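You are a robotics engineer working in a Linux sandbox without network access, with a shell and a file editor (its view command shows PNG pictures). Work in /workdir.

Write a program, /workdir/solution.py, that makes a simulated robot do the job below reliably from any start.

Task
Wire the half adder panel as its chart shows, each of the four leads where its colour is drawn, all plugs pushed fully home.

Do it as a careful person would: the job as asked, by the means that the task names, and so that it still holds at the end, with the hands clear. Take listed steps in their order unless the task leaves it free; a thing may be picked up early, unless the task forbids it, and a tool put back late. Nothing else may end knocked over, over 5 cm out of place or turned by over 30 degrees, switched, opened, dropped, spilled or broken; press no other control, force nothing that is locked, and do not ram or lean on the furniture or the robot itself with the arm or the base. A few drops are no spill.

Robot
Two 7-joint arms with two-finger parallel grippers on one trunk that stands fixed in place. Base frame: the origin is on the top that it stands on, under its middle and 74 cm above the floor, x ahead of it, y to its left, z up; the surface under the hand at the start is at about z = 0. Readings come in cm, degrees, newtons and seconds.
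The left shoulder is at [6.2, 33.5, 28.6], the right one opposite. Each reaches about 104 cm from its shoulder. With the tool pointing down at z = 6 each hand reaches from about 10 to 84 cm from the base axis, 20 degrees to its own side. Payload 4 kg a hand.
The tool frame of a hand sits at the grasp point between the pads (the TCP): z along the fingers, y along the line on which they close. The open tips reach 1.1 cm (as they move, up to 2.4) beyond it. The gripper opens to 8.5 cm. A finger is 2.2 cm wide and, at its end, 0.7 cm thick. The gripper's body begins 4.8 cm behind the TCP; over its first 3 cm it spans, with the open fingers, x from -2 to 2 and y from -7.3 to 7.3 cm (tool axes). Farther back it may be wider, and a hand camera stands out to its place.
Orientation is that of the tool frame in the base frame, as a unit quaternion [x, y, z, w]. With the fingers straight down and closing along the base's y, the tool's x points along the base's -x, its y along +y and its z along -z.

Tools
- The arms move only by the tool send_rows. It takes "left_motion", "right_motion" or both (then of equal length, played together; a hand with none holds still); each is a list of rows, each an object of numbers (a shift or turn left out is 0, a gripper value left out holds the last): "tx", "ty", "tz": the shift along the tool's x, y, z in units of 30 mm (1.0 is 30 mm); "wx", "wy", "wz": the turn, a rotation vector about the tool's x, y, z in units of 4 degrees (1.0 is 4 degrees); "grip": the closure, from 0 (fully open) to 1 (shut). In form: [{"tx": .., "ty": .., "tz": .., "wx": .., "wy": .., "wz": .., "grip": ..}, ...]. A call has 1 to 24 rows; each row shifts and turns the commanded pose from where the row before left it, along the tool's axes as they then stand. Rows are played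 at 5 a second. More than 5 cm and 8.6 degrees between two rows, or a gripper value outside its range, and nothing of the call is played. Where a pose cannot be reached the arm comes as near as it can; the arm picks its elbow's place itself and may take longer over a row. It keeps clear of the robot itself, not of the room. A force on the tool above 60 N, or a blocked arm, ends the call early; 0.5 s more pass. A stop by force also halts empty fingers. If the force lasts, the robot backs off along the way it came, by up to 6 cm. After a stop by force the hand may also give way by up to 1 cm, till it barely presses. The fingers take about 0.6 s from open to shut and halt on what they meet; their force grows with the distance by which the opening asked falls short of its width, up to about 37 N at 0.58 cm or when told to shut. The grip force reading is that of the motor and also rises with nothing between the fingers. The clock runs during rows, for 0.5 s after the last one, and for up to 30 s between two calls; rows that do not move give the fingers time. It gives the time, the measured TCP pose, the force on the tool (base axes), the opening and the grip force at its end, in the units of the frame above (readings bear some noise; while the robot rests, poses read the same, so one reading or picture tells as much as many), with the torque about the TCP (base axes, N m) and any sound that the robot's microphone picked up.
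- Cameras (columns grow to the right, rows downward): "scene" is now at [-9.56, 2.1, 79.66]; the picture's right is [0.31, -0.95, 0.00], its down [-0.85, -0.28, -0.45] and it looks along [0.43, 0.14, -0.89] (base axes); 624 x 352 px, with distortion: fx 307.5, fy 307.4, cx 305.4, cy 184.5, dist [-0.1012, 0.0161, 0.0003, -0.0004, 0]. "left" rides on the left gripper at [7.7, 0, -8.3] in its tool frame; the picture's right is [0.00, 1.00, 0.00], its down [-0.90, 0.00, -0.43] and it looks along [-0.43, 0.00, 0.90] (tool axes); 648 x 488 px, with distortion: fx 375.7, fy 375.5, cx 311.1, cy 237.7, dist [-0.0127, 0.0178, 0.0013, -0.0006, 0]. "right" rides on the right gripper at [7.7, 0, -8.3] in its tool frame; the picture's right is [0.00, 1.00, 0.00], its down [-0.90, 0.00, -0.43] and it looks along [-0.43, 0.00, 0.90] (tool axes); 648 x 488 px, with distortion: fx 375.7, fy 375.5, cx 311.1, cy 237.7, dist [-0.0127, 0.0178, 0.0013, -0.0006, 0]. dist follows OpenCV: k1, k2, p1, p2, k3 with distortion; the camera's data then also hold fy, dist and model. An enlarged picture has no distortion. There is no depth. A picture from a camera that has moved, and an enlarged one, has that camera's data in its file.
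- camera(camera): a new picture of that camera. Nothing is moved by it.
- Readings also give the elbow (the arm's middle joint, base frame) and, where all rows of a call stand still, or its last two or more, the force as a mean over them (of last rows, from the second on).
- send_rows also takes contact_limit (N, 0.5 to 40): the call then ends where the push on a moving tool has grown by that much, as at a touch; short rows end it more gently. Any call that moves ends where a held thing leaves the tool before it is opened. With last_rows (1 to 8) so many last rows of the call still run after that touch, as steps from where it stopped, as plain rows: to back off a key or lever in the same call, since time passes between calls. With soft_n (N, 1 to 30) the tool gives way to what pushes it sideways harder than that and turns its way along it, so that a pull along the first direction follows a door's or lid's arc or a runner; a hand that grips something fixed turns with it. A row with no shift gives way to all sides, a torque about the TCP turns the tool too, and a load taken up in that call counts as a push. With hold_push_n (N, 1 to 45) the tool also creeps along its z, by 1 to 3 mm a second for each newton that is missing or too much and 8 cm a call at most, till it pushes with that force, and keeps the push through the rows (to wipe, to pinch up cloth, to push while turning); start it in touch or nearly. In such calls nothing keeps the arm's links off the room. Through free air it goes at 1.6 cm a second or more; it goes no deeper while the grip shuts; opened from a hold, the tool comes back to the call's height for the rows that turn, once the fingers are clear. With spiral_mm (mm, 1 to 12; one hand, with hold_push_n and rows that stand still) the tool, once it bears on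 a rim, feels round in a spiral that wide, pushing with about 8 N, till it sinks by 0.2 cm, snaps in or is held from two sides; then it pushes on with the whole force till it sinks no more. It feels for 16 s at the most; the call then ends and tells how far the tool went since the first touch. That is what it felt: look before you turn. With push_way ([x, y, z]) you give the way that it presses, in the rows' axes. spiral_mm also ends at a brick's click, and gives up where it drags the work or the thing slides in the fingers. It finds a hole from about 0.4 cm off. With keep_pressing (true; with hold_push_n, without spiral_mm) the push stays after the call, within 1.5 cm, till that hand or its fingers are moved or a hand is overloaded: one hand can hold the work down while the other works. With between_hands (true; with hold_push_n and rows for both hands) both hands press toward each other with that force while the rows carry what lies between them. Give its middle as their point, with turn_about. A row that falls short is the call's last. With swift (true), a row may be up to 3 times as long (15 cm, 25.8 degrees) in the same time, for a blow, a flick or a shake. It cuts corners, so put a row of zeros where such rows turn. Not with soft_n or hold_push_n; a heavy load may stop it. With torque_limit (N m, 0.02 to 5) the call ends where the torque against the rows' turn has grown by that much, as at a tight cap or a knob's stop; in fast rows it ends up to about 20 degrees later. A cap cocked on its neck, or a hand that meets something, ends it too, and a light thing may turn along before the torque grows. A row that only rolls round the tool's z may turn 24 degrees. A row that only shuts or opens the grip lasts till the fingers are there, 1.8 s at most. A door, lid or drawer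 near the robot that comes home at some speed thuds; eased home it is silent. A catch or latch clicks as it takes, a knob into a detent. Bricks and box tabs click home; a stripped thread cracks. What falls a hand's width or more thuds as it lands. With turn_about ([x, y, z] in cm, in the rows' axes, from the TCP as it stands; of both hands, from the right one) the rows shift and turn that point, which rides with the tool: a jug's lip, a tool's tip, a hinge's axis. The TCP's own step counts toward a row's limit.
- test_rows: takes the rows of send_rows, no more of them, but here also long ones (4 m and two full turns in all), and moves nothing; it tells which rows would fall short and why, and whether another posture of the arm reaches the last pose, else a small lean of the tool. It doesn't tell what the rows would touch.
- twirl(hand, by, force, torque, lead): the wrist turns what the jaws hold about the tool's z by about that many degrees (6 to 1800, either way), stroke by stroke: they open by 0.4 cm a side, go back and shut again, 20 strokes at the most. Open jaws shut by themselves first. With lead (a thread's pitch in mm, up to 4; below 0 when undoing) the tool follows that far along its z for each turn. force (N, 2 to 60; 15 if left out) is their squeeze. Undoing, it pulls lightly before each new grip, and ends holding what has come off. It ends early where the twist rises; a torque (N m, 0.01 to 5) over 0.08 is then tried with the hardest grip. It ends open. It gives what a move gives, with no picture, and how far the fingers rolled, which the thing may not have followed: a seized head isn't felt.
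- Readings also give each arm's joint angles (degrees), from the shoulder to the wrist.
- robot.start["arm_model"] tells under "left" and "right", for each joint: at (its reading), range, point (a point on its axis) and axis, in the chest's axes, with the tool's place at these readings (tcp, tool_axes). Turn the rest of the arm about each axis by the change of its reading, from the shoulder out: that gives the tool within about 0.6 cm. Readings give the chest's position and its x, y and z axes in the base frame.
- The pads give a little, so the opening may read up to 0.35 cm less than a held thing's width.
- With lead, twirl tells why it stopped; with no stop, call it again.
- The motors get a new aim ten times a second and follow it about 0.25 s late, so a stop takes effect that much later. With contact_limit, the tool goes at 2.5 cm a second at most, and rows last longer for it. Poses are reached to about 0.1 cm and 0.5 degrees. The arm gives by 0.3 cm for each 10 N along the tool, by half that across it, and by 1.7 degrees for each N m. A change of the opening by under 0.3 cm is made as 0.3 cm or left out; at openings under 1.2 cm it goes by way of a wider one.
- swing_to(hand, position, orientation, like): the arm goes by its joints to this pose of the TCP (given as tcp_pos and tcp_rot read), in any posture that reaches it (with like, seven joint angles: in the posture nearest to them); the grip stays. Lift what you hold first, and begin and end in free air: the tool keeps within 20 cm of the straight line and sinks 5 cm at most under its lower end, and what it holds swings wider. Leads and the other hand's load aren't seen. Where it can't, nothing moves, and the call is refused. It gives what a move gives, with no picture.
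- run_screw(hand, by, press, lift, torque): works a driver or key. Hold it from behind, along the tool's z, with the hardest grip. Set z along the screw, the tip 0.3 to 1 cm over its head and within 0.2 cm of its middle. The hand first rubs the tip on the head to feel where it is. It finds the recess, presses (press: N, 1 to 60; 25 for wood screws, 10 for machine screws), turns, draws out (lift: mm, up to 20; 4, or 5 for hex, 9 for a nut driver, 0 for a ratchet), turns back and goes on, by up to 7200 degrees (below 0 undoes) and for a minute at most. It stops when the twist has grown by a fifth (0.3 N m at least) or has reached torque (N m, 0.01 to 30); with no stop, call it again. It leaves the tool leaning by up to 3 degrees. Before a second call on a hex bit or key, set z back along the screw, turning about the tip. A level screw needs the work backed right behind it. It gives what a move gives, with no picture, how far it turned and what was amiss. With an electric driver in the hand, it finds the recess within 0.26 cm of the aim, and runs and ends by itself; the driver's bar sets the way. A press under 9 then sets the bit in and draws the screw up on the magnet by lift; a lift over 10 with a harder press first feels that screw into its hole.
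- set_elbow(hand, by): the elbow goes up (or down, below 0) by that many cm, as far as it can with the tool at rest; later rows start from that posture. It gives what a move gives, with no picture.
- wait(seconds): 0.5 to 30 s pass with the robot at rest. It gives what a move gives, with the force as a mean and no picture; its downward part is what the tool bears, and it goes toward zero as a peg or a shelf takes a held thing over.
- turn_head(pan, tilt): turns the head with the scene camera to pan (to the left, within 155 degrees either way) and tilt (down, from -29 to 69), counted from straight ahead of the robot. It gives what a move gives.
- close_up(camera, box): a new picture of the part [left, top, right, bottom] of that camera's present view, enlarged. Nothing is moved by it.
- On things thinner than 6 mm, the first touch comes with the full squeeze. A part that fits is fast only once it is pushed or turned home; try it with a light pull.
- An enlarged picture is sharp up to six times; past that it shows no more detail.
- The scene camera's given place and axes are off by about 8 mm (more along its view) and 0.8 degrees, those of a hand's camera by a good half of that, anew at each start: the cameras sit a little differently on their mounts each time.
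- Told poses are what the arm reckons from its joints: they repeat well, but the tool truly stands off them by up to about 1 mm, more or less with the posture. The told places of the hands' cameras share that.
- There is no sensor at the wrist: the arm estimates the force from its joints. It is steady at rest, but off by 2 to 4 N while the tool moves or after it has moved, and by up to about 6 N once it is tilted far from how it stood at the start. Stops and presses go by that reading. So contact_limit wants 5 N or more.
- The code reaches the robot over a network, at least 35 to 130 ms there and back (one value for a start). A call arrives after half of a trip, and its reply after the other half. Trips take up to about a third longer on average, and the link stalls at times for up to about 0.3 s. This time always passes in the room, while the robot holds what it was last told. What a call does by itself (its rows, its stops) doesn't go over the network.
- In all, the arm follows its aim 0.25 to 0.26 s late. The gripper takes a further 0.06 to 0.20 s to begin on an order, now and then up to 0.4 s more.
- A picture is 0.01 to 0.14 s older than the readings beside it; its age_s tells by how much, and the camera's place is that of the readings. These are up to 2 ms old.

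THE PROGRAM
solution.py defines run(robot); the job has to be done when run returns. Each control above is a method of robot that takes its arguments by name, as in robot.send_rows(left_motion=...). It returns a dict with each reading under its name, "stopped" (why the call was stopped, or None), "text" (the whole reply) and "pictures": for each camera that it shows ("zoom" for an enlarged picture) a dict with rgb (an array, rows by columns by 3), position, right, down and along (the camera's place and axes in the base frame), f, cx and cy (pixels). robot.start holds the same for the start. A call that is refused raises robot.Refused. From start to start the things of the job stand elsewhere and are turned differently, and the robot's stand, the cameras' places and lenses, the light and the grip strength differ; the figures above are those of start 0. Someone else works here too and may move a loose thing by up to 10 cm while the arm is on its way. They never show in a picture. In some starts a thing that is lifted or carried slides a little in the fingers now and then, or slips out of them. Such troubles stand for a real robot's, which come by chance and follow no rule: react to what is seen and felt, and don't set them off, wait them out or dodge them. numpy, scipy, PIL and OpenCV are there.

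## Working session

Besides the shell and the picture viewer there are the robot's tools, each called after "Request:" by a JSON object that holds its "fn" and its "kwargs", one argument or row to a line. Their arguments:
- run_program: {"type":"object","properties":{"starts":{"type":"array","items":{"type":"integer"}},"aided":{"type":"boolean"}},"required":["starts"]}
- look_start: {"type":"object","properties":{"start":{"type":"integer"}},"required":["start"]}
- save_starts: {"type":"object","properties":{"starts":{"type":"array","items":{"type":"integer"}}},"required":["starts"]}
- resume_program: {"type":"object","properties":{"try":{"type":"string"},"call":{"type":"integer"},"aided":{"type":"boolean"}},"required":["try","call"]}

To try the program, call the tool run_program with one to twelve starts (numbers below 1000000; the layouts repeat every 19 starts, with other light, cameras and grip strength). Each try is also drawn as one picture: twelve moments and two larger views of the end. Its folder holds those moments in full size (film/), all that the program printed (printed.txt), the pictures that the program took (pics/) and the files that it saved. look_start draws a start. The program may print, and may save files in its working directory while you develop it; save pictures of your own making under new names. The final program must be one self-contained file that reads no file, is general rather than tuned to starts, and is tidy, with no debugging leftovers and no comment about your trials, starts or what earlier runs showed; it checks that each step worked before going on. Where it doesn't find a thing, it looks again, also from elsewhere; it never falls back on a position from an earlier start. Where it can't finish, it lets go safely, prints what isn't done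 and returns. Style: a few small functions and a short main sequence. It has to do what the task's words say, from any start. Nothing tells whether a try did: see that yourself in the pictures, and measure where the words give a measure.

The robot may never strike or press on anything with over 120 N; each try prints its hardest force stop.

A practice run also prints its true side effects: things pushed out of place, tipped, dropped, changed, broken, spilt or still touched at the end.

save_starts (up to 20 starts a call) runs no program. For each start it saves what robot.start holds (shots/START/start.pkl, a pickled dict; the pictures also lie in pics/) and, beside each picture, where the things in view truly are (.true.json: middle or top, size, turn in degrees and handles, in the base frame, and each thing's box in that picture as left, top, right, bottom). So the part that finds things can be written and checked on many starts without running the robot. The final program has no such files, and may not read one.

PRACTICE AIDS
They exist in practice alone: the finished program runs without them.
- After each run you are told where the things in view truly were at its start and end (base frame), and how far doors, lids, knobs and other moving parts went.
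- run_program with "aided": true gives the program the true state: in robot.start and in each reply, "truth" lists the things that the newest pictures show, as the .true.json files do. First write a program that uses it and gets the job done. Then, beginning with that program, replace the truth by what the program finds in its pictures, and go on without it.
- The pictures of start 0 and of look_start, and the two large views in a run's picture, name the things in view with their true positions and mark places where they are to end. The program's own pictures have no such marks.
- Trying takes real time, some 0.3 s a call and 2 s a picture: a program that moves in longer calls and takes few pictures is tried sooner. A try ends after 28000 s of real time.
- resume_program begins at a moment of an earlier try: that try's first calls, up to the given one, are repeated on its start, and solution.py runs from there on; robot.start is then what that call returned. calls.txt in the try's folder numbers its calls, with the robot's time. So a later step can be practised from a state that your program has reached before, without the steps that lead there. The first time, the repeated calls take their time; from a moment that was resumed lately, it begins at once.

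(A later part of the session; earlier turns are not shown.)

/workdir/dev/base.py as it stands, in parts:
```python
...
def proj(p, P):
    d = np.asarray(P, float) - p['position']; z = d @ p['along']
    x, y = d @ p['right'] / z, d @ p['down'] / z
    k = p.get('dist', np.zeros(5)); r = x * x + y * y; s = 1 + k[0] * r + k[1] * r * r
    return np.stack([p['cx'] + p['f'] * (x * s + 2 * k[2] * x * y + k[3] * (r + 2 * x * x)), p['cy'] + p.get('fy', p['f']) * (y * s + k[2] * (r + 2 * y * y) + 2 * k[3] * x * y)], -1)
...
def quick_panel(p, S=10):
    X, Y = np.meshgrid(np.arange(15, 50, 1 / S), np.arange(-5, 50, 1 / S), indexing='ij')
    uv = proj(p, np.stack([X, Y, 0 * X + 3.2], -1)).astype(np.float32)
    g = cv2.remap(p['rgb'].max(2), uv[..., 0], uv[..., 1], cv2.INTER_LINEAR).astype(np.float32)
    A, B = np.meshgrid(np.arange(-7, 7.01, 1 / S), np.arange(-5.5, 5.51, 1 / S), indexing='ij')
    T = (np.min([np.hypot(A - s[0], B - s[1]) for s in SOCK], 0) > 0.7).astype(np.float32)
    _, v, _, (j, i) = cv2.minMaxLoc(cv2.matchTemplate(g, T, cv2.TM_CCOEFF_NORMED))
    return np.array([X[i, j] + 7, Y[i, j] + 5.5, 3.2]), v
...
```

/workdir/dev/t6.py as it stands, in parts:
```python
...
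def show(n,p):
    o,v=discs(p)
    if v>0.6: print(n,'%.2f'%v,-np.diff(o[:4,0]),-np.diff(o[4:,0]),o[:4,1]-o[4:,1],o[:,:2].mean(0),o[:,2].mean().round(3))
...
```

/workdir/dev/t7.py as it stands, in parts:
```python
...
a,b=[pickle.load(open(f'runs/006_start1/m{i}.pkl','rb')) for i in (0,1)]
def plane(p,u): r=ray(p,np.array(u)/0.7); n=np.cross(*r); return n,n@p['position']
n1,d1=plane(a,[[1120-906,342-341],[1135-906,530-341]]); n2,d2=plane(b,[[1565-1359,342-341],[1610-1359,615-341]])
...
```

View /workdir/pics/m.png

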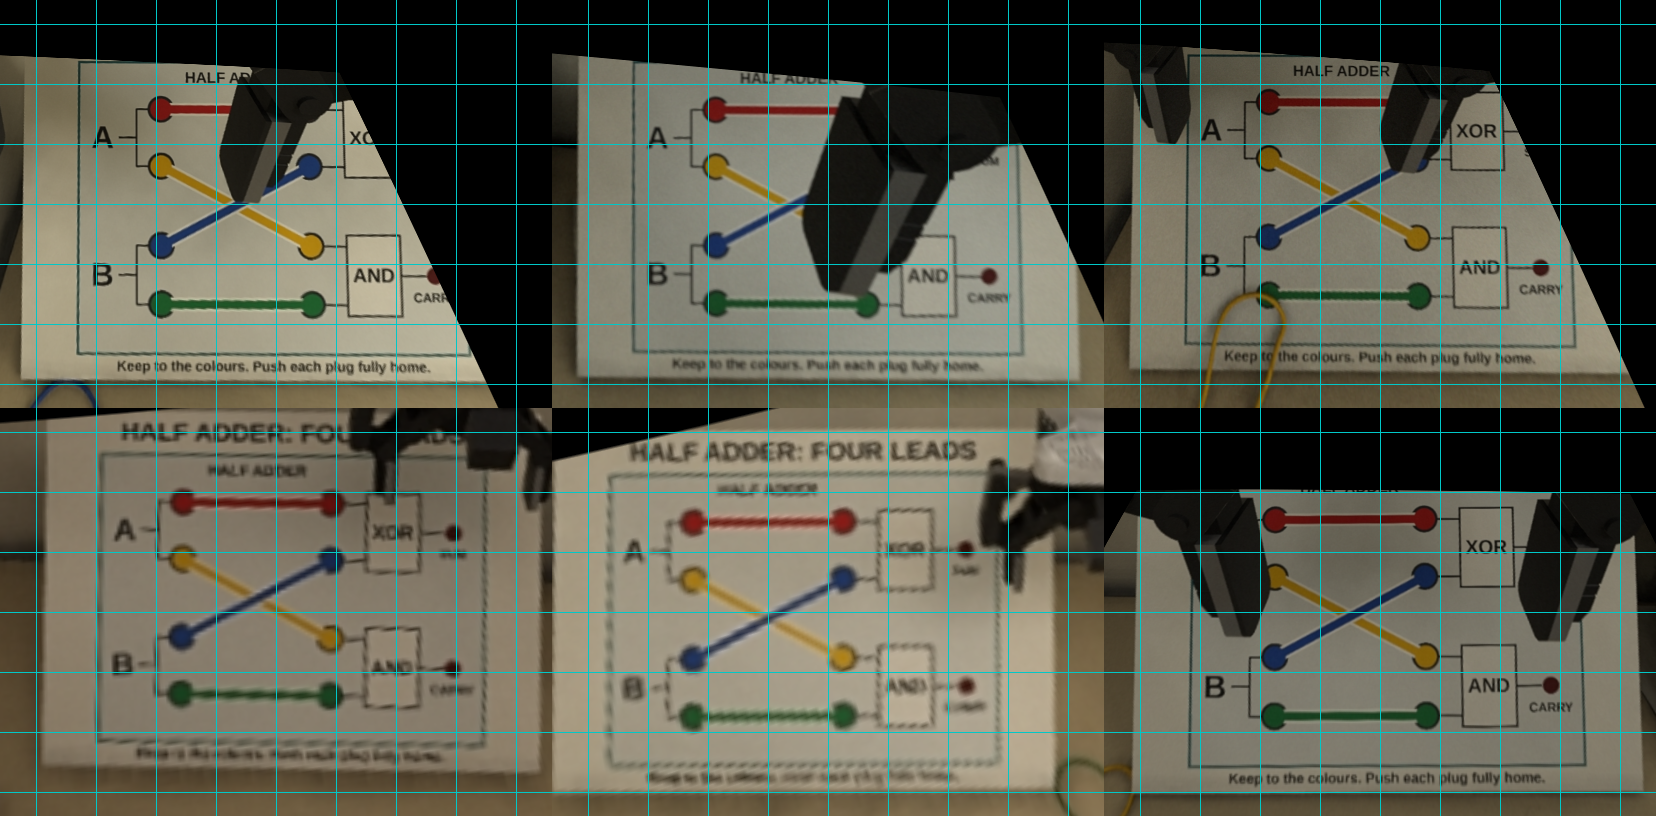

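```bash
cd /workdir; cat > dev/t8.py <<'EOF'
import sys, json; sys.path.insert(0,'/workdir/dev')
from base import *
W=np.zeros((800,1000,3),np.uint8)
for i in range(19):
  for c in ('left','right','scene'):
    p=pickle.load(open(f'shots/{i}/start.pkl','rb'))['pictures'][c]
    ce,v=quick_panel(p)
    if v<0.6: continue
    uv=proj(p,ce+[[x,y,0] for x in np.linspace(-5,5,9) for y in (-1.5,0,1.5)]).astype(int)
    w=np.median(p['rgb'][uv[:,1],uv[:,0]],0)
    if c!='scene': print(i,c,w,end='; ')
    im=cv2.GaussianBlur(p['rgb'].astype(np.float32),(0,0),0.8)/w*150+4
    u=np.log(im[...,0]/im[...,1]); v=np.log(im[...,2]/im[...,1])
    x=np.clip((400+u*250).astype(int),0,999); y=np.clip((250-v*200).astype(int),0,799)
    W[y,x]=np.clip(im*1.5,0,255)
for a in np.arange(-1.5,2.5,.5): cv2.line(W,(int(400+a*250),0),(int(400+a*250),799),(90,90,90) if a else (255,255,255),1)
for a in np.arange(-2.5,1.5,.5): cv2.line(W,(0,int(250-a*200)),(999,int(250-a*200)),(90,90,90) if a else (255,255,255),1)
cv2.imwrite('pics/m.png',W[...,::-1])
EOF
python3 dev/t8.py
```

```text
0 right [151. 139. 117.]; 1 left [173. 164. 143.]; 1 right [172. 166. 147.]; 2 left [222. 203. 181.]; 2 right [172. 160. 145.]; 3 left [151. 151. 137.]; 5 left [213. 197. 172.]; 5 right [171. 161. 138.]; 6 right [168. 162. 144.]; 7 right [182. 177. 153.]; 9 right [147. 139. 120.]; 11 right [182. 168. 148.]; 12 right [138. 134. 116.]; 13 right [170. 161. 137.]; 15 left [146. 141. 118.]; 
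```

View /workdir/pics/m.png

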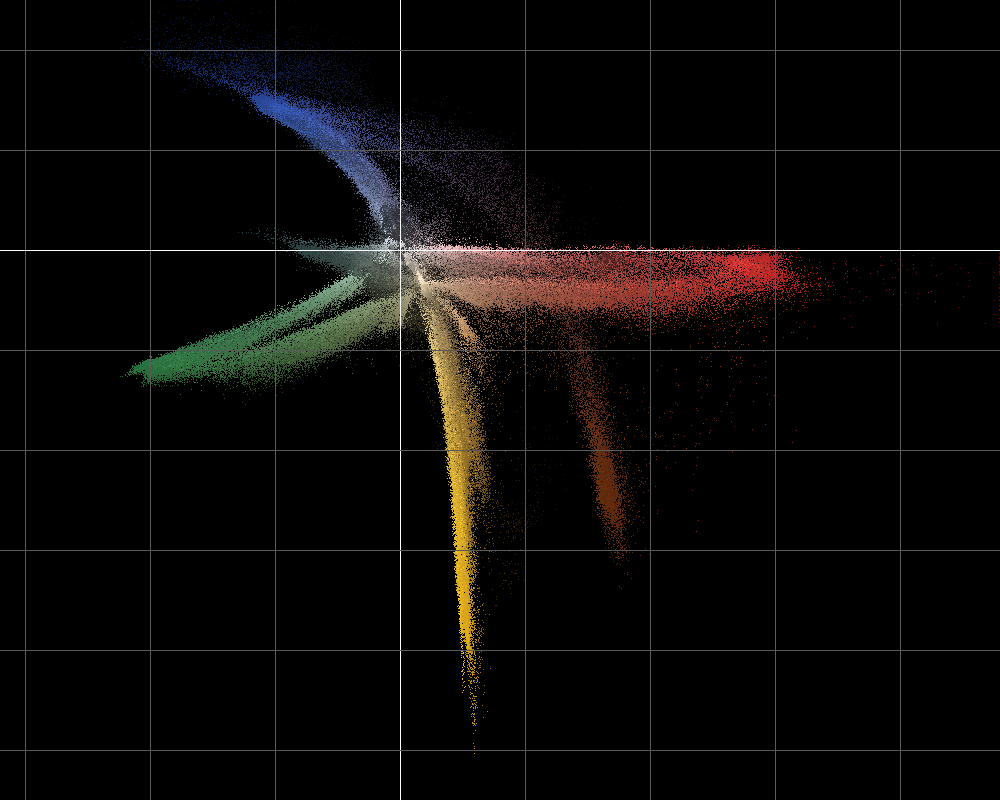

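```bash
mkdir -p /workdir/src; cd /workdir/src; cat > 0_head.py <<'EOF'
"""Wires the half adder panel as its chart shows.

A plug that lies flat is taken with the hand leaning by about 45 degrees, so that a quarter turn
stands it upright with the hand leaning the other way and its camera facing pin and socket.
Lengths are in cm and angles in degrees. A pose is a 4 x 4 matrix in the base frame. A plug's
frame sits in the middle of its body's front face, with z along the pin.
"""
from functools import reduce

import cv2
import numpy as np
from scipy.ndimage import map_coordinates
from scipy.optimize import least_squares
from scipy.spatial.transform import Rotation

EX, EY, UP = np.eye(3)

# The panel, from the middle of its sockets: the input column, then the gate column, far to near.
SOCKETS = np.array([[x, y, 0.0] for y in (4.2, -4.2) for x in (5.4, 2.2, -2.2, -5.4)])
SOCKET_NAMES = ["A upper", "A lower", "B upper", "B lower", "XOR upper", "XOR lower", "AND upper", "AND lower"]
SOCKET_RADIUS = 0.73
PANEL_TOP = 3.4

# The chart leans back and draws the sockets enlarged.
CHART_SLOPE, CHART_SCALE = 62.0, 1.49

# Each lead's colour as log(red / green) and log(blue / green), after white balance.
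HUES = {"red": (1.45, -0.1), "yellow": (0.27, -1.8), "blue": (-0.55, 0.75), "green": (-1.0, -0.6)}

# The plug: its pin's length, and its eight-sided body as (z, half the width across flats).
PIN = 1.4
BODY = np.array([[r * np.cos(a) / np.cos(np.pi / 8), r * np.sin(a) / np.cos(np.pi / 8), z]
                 for z, r in ((0.0, 0.54), (-0.08, 0.6), (-2.7, 0.6), (-3.0, 0.45))
                 for a in np.pi / 8 + np.arange(8) * np.pi / 4])
CORD_REACH = 26.0

JAWS_OPEN = 0.72
FINGER_CORNER = np.array([-1.1, 0.0, 2.35])
CAMERA_AT = np.array([7.7, 0.0, -8.3])


class Setback(Exception):
    """A step did not work; the caller may look again and start over."""


# ---------------------------------------------------------------- geometry

def unit(v):
    return v / np.linalg.norm(v, axis=-1, keepdims=True)


def turn(axis, degrees):
    """Rotation matrices about one axis, for any array of angles."""
    angle = np.radians(np.asarray(degrees, float))[..., None, None]
    cross = np.cross(np.eye(3), axis)
    return np.eye(3) + np.sin(angle) * cross + (1 - np.cos(angle)) * (cross @ cross)


def pose(position=(0, 0, 0), rotation=np.eye(3)):
    matrix = np.eye(4)
    matrix[:3, :3], matrix[:3, 3] = rotation, position
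    return matrix


def nudge(x):
    """The pose of a shift followed by a rotation vector."""
    return pose(x[:3], Rotation.from_rotvec(x[3:6], degrees=True).as_matrix())


def place(frame, points):
    return np.asarray(points, float) @ frame[:3, :3].T + frame[:3, 3]


def shifted(frame, by):
    return pose(frame[:3, 3] + by, frame[:3, :3])


def axes_of(z, y):
    """The rotation with this z axis and its y axis as near to y as can be."""
    x = unit(np.cross(y, z))
    return np.stack([x, np.cross(z, x), z], -1)


def segment_distance(points, a, b):
    along = np.clip((points - a) @ (b - a) / ((b - a) @ (b - a)), 0, 1)
    return np.linalg.norm(points - a - along[..., None] * (b - a), axis=-1)


def circle(count):
    return turn(UP, np.arange(count) * 360 / count) @ EX

EOF
cat > 1_vision.py <<'EOF'

# ---------------------------------------------------------------- vision

class View:
    """A picture and the camera that took it; mount corrects where that sits on its hand."""

    def __init__(self, picture, white=(1, 1, 1), hand=np.eye(4), mount=np.eye(4)):
        self.picture, self.hand = picture, hand
        self.rgb = picture["rgb"].astype(np.float32) / np.float32(white)
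        told = pose(picture["position"], np.stack([picture[k] for k in ("right", "down", "along")], 1))
        self.on_hand = np.linalg.inv(hand) @ told
        self.remount(mount)
        self.focal = np.array([picture["f"], picture.get("fy", picture["f"])])
        self.centre = np.array([picture["cx"], picture["cy"]])
        self.dist = np.array(picture.get("dist", np.zeros(5)), float)
        self.smooth = cv2.GaussianBlur(self.rgb, (0, 0), 0.8)
        self.tints = {}

    def remount(self, mount):
        self.frame = self.hand @ self.on_hand @ mount
        self.eye = self.frame[:3, 3]

    def pixels(self, points):
        local = (points - self.eye) @ self.frame[:3, :3]
        x, y = np.moveaxis(np.clip(local[..., :2] / np.maximum(local[..., 2:], 0.1), -1.5, 1.5), -1, 0)
        k1, k2, p1, p2, _ = self.dist
        r = x * x + y * y
        gain = 1 + k1 * r + k2 * r * r + 2 * p1 * y + 2 * p2 * x
        return self.centre + self.focal * np.stack([x * gain + p2 * r, y * gain + p1 * r], -1)

    def ray(self, pixel):
        x, y = cv2.undistortPoints(((pixel - self.centre) / self.focal).reshape(1, 1, 2), np.eye(3), self.dist).ravel()
        return unit(self.frame[:3, :3] @ [x, y, 1])

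    def scale(self, point):
        """Pixels per cm at a point."""
        return self.focal[0] / max((point - self.eye) @ self.frame[:3, 2], 1.0)

    def shows(self, points):
        pixels = self.pixels(points)
        return ((pixels > 2) & (pixels < np.array(self.rgb.shape[1::-1]) - 3)).all(-1)

    def sample(self, image, points):
        return read_pixels(image, self.pixels(points))

    def tint(self, colour=None):
        """Per pixel, 0 to 1: how surely it has that lead's colour, or that of any lead."""
        if colour is None:
            return reduce(np.maximum, map(self.tint, HUES))
        if colour not in self.tints:
            hue = np.array(HUES[colour], np.float32)
            chroma = np.log((self.smooth[..., ::2] + 4) / (self.smooth[..., 1:2] + 4))
            along, aside = chroma @ hue / (hue @ hue), np.abs(chroma @ [hue[1], -hue[0]]) / (hue @ hue)
            self.tints[colour] = (np.clip((along - 0.25) / 0.25, 0, 1) * (aside < 0.42 * along)).astype(np.float32)
        return self.tints[colour]


def read_pixels(image, pixels):
    return map_coordinates(image, [pixels[..., 1], pixels[..., 0]], order=1)


def match_dots(view, image, dots, radius, tilt, xs, ys):
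    """Where a pattern of bright dots, standing on the table's top, best fits an image: score and pose."""
    rim = np.vstack([0.6 * radius * circle(6), 1.45 * radius * circle(6)])
    pattern = (dots[:, None] + rim @ tilt.T).reshape(-1, 3)
    wanted = unit(np.tile(np.repeat([1.0, -1.0], 6), len(dots)))

    def best(spots, yaws):
        scores = []
        for yaw in yaws:
            seen = view.sample(image, spots[:, None] + pattern @ turn(UP, yaw).T)
            seen -= seen.mean(1, keepdims=True)
            scores.append(seen @ wanted / (np.linalg.norm(seen, axis=1) + 0.3 * image.std()))
        i, j = np.unravel_index(np.argmax(scores), (len(yaws), len(spots)))
        return scores[i][j], spots[j], yaws[i]

    def grid(x, y):
        return np.stack(np.meshgrid(x, y, 0.0), -1).reshape(-1, 3)

    _, spot, yaw = best(grid(np.arange(*xs, 0.6 * radius), np.arange(*ys, 0.6 * radius)), np.arange(-18, 19, 4.5))
    fine = np.linspace(-0.6, 0.6, 9) * radius
    score, spot, yaw = best(spot + grid(fine, fine), yaw + np.arange(-4, 4.1, 0.5))
    return score, pose(spot, turn(UP, yaw))


def find_panel(view, xs=(15, 45), ys=(-20, 45)):
    """The pose of the middle of the sockets, or None."""
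    darkness = 255 - view.smooth.max(2)
    score, frame = match_dots(view, darkness, SOCKETS + PANEL_TOP * UP, SOCKET_RADIUS, np.eye(3), xs, ys)
    return shifted(frame, PANEL_TOP * UP) if score > 0.72 else None


def read_chart(view, panel):
    """The pose of the chart's foot and the colour it draws at each socket, or None."""
    tilt = turn(EY, -CHART_SLOPE)
    dots = (CHART_SCALE * SOCKETS + [14.6, 3.3, 0]) @ tilt.T
    x, y = panel[:2, 3]
    score, foot = match_dots(view, view.tint(), dots, 1.0, tilt, (x + 8, x + 36), (y - 25, y + 25))
    spots = place(foot, dots[:, None] + 0.5 * circle(8) @ tilt.T)
    shares = np.array([view.sample(view.tint(colour), spots).mean(1) for colour in HUES])
    colours = [list(HUES)[i] for i in shares.argmax(0)]
    if score > 0.55 and shares.max(0).min() > 0.5 and sorted(colours) == sorted(2 * list(HUES)):
        return foot, colours
    return None


def socket_middle(view, guess):
    """The middle of a socket's dark ring on the level of the guess, or None if it isn't seen clearly."""
    spokes, radii = circle(48), np.linspace(0.45, 1.0, 40)
    for _ in range(3):
        points = guess + spokes[:, None] * radii[:, None]
        light = view.sample(view.rgb.max(2), points)
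        dark, bright = np.percentile(light, [15, 80])
        edges = 0.45 + 0.55 * np.clip((bright - light) / (bright - dark + 1e-6), 0, 1).mean(1)
        fit = least_squares(lambda x: spokes[:, :2] @ x[:2] + x[2] - edges, [0, 0, SOCKET_RADIUS],
                            loss="cauchy", f_scale=0.02)
        guess = guess + [*fit.x[:2], 0]
    clear = np.mean(np.abs(fit.fun) < 0.04) > 0.65 and abs(fit.x[2] - SOCKET_RADIUS) < 0.06
    return guess if clear and bright > 1.6 * dark and view.shows(points).all() else None


def fit_mount(views, guess):
    """From several views of the sockets: how the camera sits off its told place, and the panel's pose."""
    sightings = []
    for view in views:
        rough = find_panel(view, guess[0, 3] + [-3, 3], guess[1, 3] + [-3, 3])
        found = [] if rough is None else [(s, socket_middle(view, place(rough, s))) for s in SOCKETS]
        found = [(s, view.pixels(middle)) for s, middle in found if middle is not None]
        if len(found) >= 4:
            sightings.append((view, *map(np.array, zip(*found))))
    if len(sightings) < 3:
        return None

    def misfit(x):
        errors = [x[:6], [(x[8] - PANEL_TOP) * 10]]
        for view, sockets, pixels in sightings:
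            view.remount(nudge(x))
            errors.append((view.pixels(sockets @ turn(UP, x[9]).T + x[6:9]) - pixels).ravel())
        return np.concatenate(errors)

    fit = least_squares(misfit, [0] * 6 + [*guess[:3, 3], 0], loss="soft_l1")
    return (nudge(fit.x), pose(fit.x[6:9], turn(UP, fit.x[9]))) if np.median(np.abs(fit.fun)) < 1 else None


def outline(view, colour, plug, reach):
    """Looks for the body's outline within reach of where this pose puts it.

    Gives the model's points that found an edge, the edges, their normals and the share that found one.
    """
    corners = view.pixels(place(plug, BODY))
    hull = cv2.convexHull(corners.astype(np.float32), returnPoints=False).ravel()
    closed = np.append(hull, hull[0])
    run = np.append(0, np.cumsum(np.linalg.norm(np.diff(corners[closed], axis=0), axis=1)))
    at = (np.arange(72) + 0.5) / 72 * run[-1]
    side = np.searchsorted(run, at) - 1
    a, b = closed[side], closed[side + 1]
    points = BODY[a] + ((at - run[side]) / (run[side + 1] - run[side]))[:, None] * (BODY[b] - BODY[a])
    normals = unit(corners[b] - corners[a]) @ [[0, -1], [1, 0]]
    starts, scale = view.pixels(place(plug, points)), view.scale(plug[:3, 3])
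    steps = np.arange(-reach * scale - 1, reach * scale + 1.01, 0.25)

    def profile(image, offset):
        return read_pixels(image, starts[:, None] + normals[:, None] * (steps + offset)[:, None])

    gap, tint = max(2.0, 0.04 * scale), view.tint(colour)
    red, blue = HUES[colour]
    contrast = view.smooth @ np.float32([red, -red - blue, blue])
    drop = (profile(contrast, -1) - profile(contrast, 1)) * np.clip(profile(tint, -gap) - profile(tint, gap) - 0.4, 0, 0.3)
    drop *= np.exp(-0.5 * (steps / steps[-1]) ** 2)
    found = (drop.max(1) > 0) & view.shows(place(plug, points))
    edges = starts + normals * steps[drop.argmax(1)][:, None]
    return points[found], edges[found], normals[found], found.mean()


def fit_plug(views, colour, guess, slack=(1.0, 1.0, 1.0, 15.0, 15.0), reach=0.45):
    """Fits a plug's pose to its outline; slack is how far it may be off in its own x, y, z and turns.

    Gives the pose and, for each view, the share of the outline that agrees with it.
    """
    middle = pose([0, 0, -2.0])

    def moved(x):
        return guess @ middle @ nudge(np.append(x, 0)) @ np.linalg.inv(middle)

    def gaps(x):
        plug = moved(x)
        return [((view.pixels(place(plug, points)) - edges) * normals).sum(1) / (0.7 + 0.012 * view.scale(plug[:3, 3]))
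                for view, (points, edges, normals, _) in zip(views, outlines)]

    x = np.zeros(5)
    for within in (reach, reach, 0.2, 0.1):
        outlines = [outline(view, colour, moved(x), within) for view in views]
        x = least_squares(lambda x: np.concatenate(gaps(x) + [x / slack]), x, x_scale=slack,
                          loss="cauchy", f_scale=max(1.0, 8 * within)).x
    return moved(x), [share * np.mean(np.abs(gap) < 2) if len(gap) else 0.0
                      for gap, (*_, share) in zip(gaps(x), outlines)]


def likeness(views, colour, middles, pins):
    """How well plugs with these middles and pin directions match the colour in the views, up to 1."""
    marks = np.array([(z, side, 1 / 15) for z in (-1.2, -0.6, 0, 0.6, 1.1) for side in (-0.35, 0, 0.35)]
                     + [(z, side, -1 / 20) for z in (-1.0, 0, 1.0) for side in (-0.9, 0.9)]
                     + [(1.9, side, -1 / 12) for side in (-0.35, 0, 0.35)]
                     + [(-1.95, side, -1 / 20) for side in (-0.55, 0.55)]
                     + [(z, 0, 1 / 8) for z in (-1.8, -2.1)])
    total = 0
    for view in views:
        across = unit(np.cross(pins, middles - view.eye))
        points = middles[:, None] + marks[:, :1] * pins[:, None] + marks[:, 1:2] * across[:, None]
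        total = total + view.sample(view.tint(colour), points) @ marks[:, 2] / 1.25
    return total / len(views)


def thick_spots(view, colour):
    """Pixels where the colour is as wide as a plug's body, which a cord is not."""
    scale = view.focal[0] / (view.eye[2] - 2) * abs(view.frame[2, 2])
    mask = cv2.morphologyEx((view.tint(colour) > 0.5).astype(np.uint8), cv2.MORPH_CLOSE, np.ones((3, 3)))
    depth = cv2.distanceTransform(mask, cv2.DIST_L2, 5)
    count, labels, stats, _ = cv2.connectedComponentsWithStats((depth > 0.33 * scale).astype(np.uint8))
    for i in range(1, count):
        area = stats[i, cv2.CC_STAT_AREA] / scale ** 2
        if 0.25 < area < 9:
            spots = np.argwhere(labels == i)[:, ::-1].astype(float)
            yield spots.mean(0)
            if area > 2.2:
                yield from spots[np.linspace(0, len(spots) - 1, 8).astype(int)[1:-1]]


def find_plugs(views, colour):
    """The poses of the plugs of one colour that two views show."""
    pins = (turn(UP, np.arange(0, 360, 15))[:, None] @ turn(EY, [-25, 0, 25, 50, 75]) @ EX).reshape(-1, 3)
    heights = np.arange(0.6, 8, 0.5)
    random = np.random.default_rng(0)
    plugs = []
    for view, spot in [(view, spot) for view in views for spot in thick_spots(view, colour)]:
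        ray = view.ray(spot)
        middles = view.eye + ray * ((heights - view.eye[2]) / min(ray[2], -0.1))[:, None]
        if any(np.linalg.norm(middles - place(plug, [0, 0, -1.5]), axis=1).min() < 0.6 for plug in plugs):
            continue
        tried = np.repeat(middles, len(pins), 0), np.tile(pins, (len(middles), 1))
        for spread in (0.5, 0.3, 0.15, 0.08):
            scores = likeness(views, colour, *tried)
            middle, pin = (np.repeat(part[np.argsort(-scores)[:8]], 60, 0) for part in tried)
            tried = (middle + random.normal(0, spread, middle.shape),
                     unit(pin + random.normal(0, spread / 2, pin.shape)))
        if scores.max() < 0.65:
            continue
        plug, shares = fit_plug(views, colour, lying_pose(middle[0] + 1.5 * pin[0], pin[0]), reach=0.25)
        known = any(np.linalg.norm(place(plug, [0, 0, -1.5]) - place(other, [0, 0, -1.5])) < 1.0 for other in plugs)
        if min(shares) > 0.45 and not known:
            plugs.append(lying_pose(plug[:3, 3], plug[:3, 2]))
    return plugs


def lying_pose(face, pin):
    """A plug's pose with its y axis level and its x axis upward."""
    return pose(face, axes_of(pin, np.cross(pin, UP) + 1e-9 * EY))

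EOF
cat > ../dev/lib.py <<'EOF'
import glob, pickle, json, time, sys
exec(''.join(open(f).read() for f in sorted(glob.glob('/workdir/src/*.py'))))
np.set_printoptions(precision=2, suppress=True, linewidth=180)
def hand_of(s, h): return pose(s[h + '_tcp_pos'], Rotation.from_quat(s[h + '_tcp_rot']).as_matrix())
def draw(view, plugs, zoom=1, gamma=0.7):
    im = (255 * np.clip(view.picture['rgb'] / 255, 0, 1) ** gamma).astype(np.uint8)
    im = cv2.resize(im, None, fx=zoom, fy=zoom, interpolation=cv2.INTER_CUBIC)
    px = lambda P: ((view.pixels(P) + 0.5) * zoom - 0.5)
    for p in plugs:
        h = cv2.convexHull(px(place(p, BODY)).astype(np.float32))
        cv2.polylines(im, [(h * 16).astype(np.int32)], True, (0, 255, 255), 1, cv2.LINE_AA, 4)
        a, b = (px(place(p, [[0, 0, 0], [0, 0, PIN]])) * 16).astype(int)
        cv2.line(im, tuple(a), tuple(b), (255, 0, 255), 1, cv2.LINE_AA, 4)
    return im
def sheet(ims, cols, name='/workdir/pics/m.png'):
    h, w = max(i.shape[0] for i in ims), max(i.shape[1] for i in ims)
    W = np.zeros((h * -(-len(ims) // cols), w * cols, 3), np.uint8)
    for k, i in enumerate(ims): W[h * (k // cols):h * (k // cols) + i.shape[0], w * (k % cols):w * (k % cols) + i.shape[1]] = i
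    cv2.imwrite(name, W[..., ::-1])
def desc(p):
    a = p[:3, 2]; return f"c={place(p,[0,0,-1.1])} yaw={(np.degrees(np.arctan2(a[1],a[0]))+90+180)%360-180:.1f} tilt={np.degrees(np.arccos(-a[2])):.1f}"
EOF
cd /workdir; cat > dev/t9.py <<'EOF'
exec(open('/workdir/dev/lib.py').read())
W=(1.05,1.0,0.87)
for i in range(19):
    st=pickle.load(open(f'shots/{i}/start.pkl','rb')); t=time.time()
    v=View(st['pictures']['scene'],W); P=find_panel(v); r=read_chart(v,P) if P is not None else None
    ch=[t for t in json.load(open(f'shots/{i}/pics/000_scene.true.json'))['things'] if 'chart' in t['name']][0]
    print(i,None if P is None else P[:3,3], r and (place(r[0],[9.65,0,0])[:2]-ch['centre'][:2], ''.join(c[0] for c in r[1])),'%.1f'%(time.time()-t))
L=lambda n:pickle.load(open(n+'.pkl','rb'))
ps=[L(f'runs/006_start1/c{i}') for i in range(6)]
vs=[View(p,W,hand_of(p['state'],'right')) for p in ps]
m,P=fit_mount(vs,pose([32,13,3.4])); print(m,P)
t=time.time()
ims=[]
for c in HUES:
    f=find_plugs([vs[1],vs[5]] if c!='blue' else [vs[2],vs[3]],c); print(c,[desc(p) for p in f],time.time()-t)
ims=[]
for n in ('r1c','r1e','r1f3','r1f6','r1f7','r2c'):
    p=L('runs/007_start1/'+n); H=hand_of(p['state'],'right'); v=View(p,W,H,m)
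    g=pose([0,0,0],turn(EY,45)); g=pose(FINGER_CORNER-place(g,[-0.5,0,-2.0]),g[:3,:3])
    f,s=fit_plug([v],'red' if n[1]=='1' else 'green',H@g,slack=(0.3,0.2,0.5,3,10)); d=np.linalg.inv(H@g)@f
    print(n,s,d[:3,3],Rotation.from_matrix(d[:3,:3]).as_rotvec(degrees=True),f[:3,3]); ims.append(draw(v,[f]))
sheet(ims,3)
EOF
python3 dev/t9.py
```

```text
0 [32.63 12.63  3.4 ] (array([ 0.41, -0.39]), 'rybgrbyg') 1.2
1 [32.08 13.94  3.4 ] (array([-0.65,  0.9 ]), 'rybgrbyg') 1.1
2 [32.52 27.41  3.4 ] (array([ 0.3 , -1.51]), 'rybgrbyg') 1.1
3 [31.97 14.16  3.4 ] None 1.1
4 [32.3 14.6  3.4] (array([-0.3 ,  1.72]), 'rybgrbyg') 1.2
5 [34.6  13.18  3.4 ] (array([ 2.65, -0.57]), 'rybgrbyg') 1.2
6 [31.53 11.97  3.4 ] (array([-1.52, -1.63]), 'rybgrbyg') 1.3
7 [31.32 13.51  3.4 ] None 1.2
8 [22.99 13.62  3.4 ] None 1.3
9 [32.19 13.07  3.4 ] (array([-0.41, -0.27]), 'rybgrbyg') 1.4
10 [34.49 12.3   3.4 ] (array([ 1.94, -1.58]), 'rybgrbyg') 1.5
11 [32.74 13.18  3.4 ] (array([ 0.13, -0.46]), 'rybgrbyg') 1.2
12 [32.19 13.51  3.4 ] (array([-0.91,  0.22]), 'rybgrbyg') 1.3
13 [30.99 13.4   3.4 ] None 1.3
14 [33.83 13.18  3.4 ] (array([ 1.72, -0.09]), 'rybgrbyg') 1.2
15 [32.85 22.16  3.4 ] (array([ 1.05, -1.33]), 'rybgrbyg') 1.2
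16 [32.3  12.63  3.4 ] (array([-0.55, -0.38]), 'rybgrbyg') 1.2
17 [34.05 13.07  3.4 ] None 1.3
18 [26.83 34.09  3.4 ] None 1.3
[[ 1.   -0.   -0.01 -0.07]
 [ 0.    1.    0.    0.14]
 [ 0.01 -0.    1.   -0.6 ]
 [ 0.    0.    0.    1.  ]] [[ 1.   -0.    0.   32.4 ]
 [ 0.    1.    0.   12.97]
 [ 0.    0.    1.    3.35]
 [ 0.    0.    0.    1.  ]]
red [] 0.030588626861572266
yellow ['c=[18.   17.62  1.71] yaw=-64.9 tilt=136.2', 'c=[17.19 21.71  0.93] yaw=-66.4 tilt=121.9', 'c=[50.8  12.2  10.57] yaw=98.6 tilt=46.1'] 1.46152925491333
blue [] 1.637939453125
green ['c=[49.86 12.38  5.38] yaw=-84.3 tilt=126.7', 'c=[50.31 25.02  6.17] yaw=129.5 tilt=63.5'] 1.7891855239868164
r1c [np.float64(0.8611111111111112)] [-0.1  -0.04 -0.12] [  0.59 -11.18  -0.  ] [16.74 -3.82 10.52]
r1e [np.float64(0.5555555555555556)] [ 0.87  0.05 -0.31] [ 2.56 -5.24 -0.  ] [37.3   7.99  5.25]
r1f3 [np.float64(0.6388888888888888)] [ 0.4   0.06 -0.53] [  0.29 -43.78   0.  ] [37.59  8.44  4.31]
r1f6 [np.float64(0.6527777777777778)] [ 0.56  0.03 -0.56] [  0.07 -41.77  -0.  ] [37.51  8.34  3.78]
r1f7 [np.float64(0.5972222222222222)] [ 0.83  0.06 -0.88] [  0.13 -42.25   0.  ] [37.4   8.15  3.85]
r2c [np.float64(0.9305555555555556)] [-0.09 -0.04  0.18] [-0.13  0.88  0.  ] [ 28.63 -16.67  10.57]
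```

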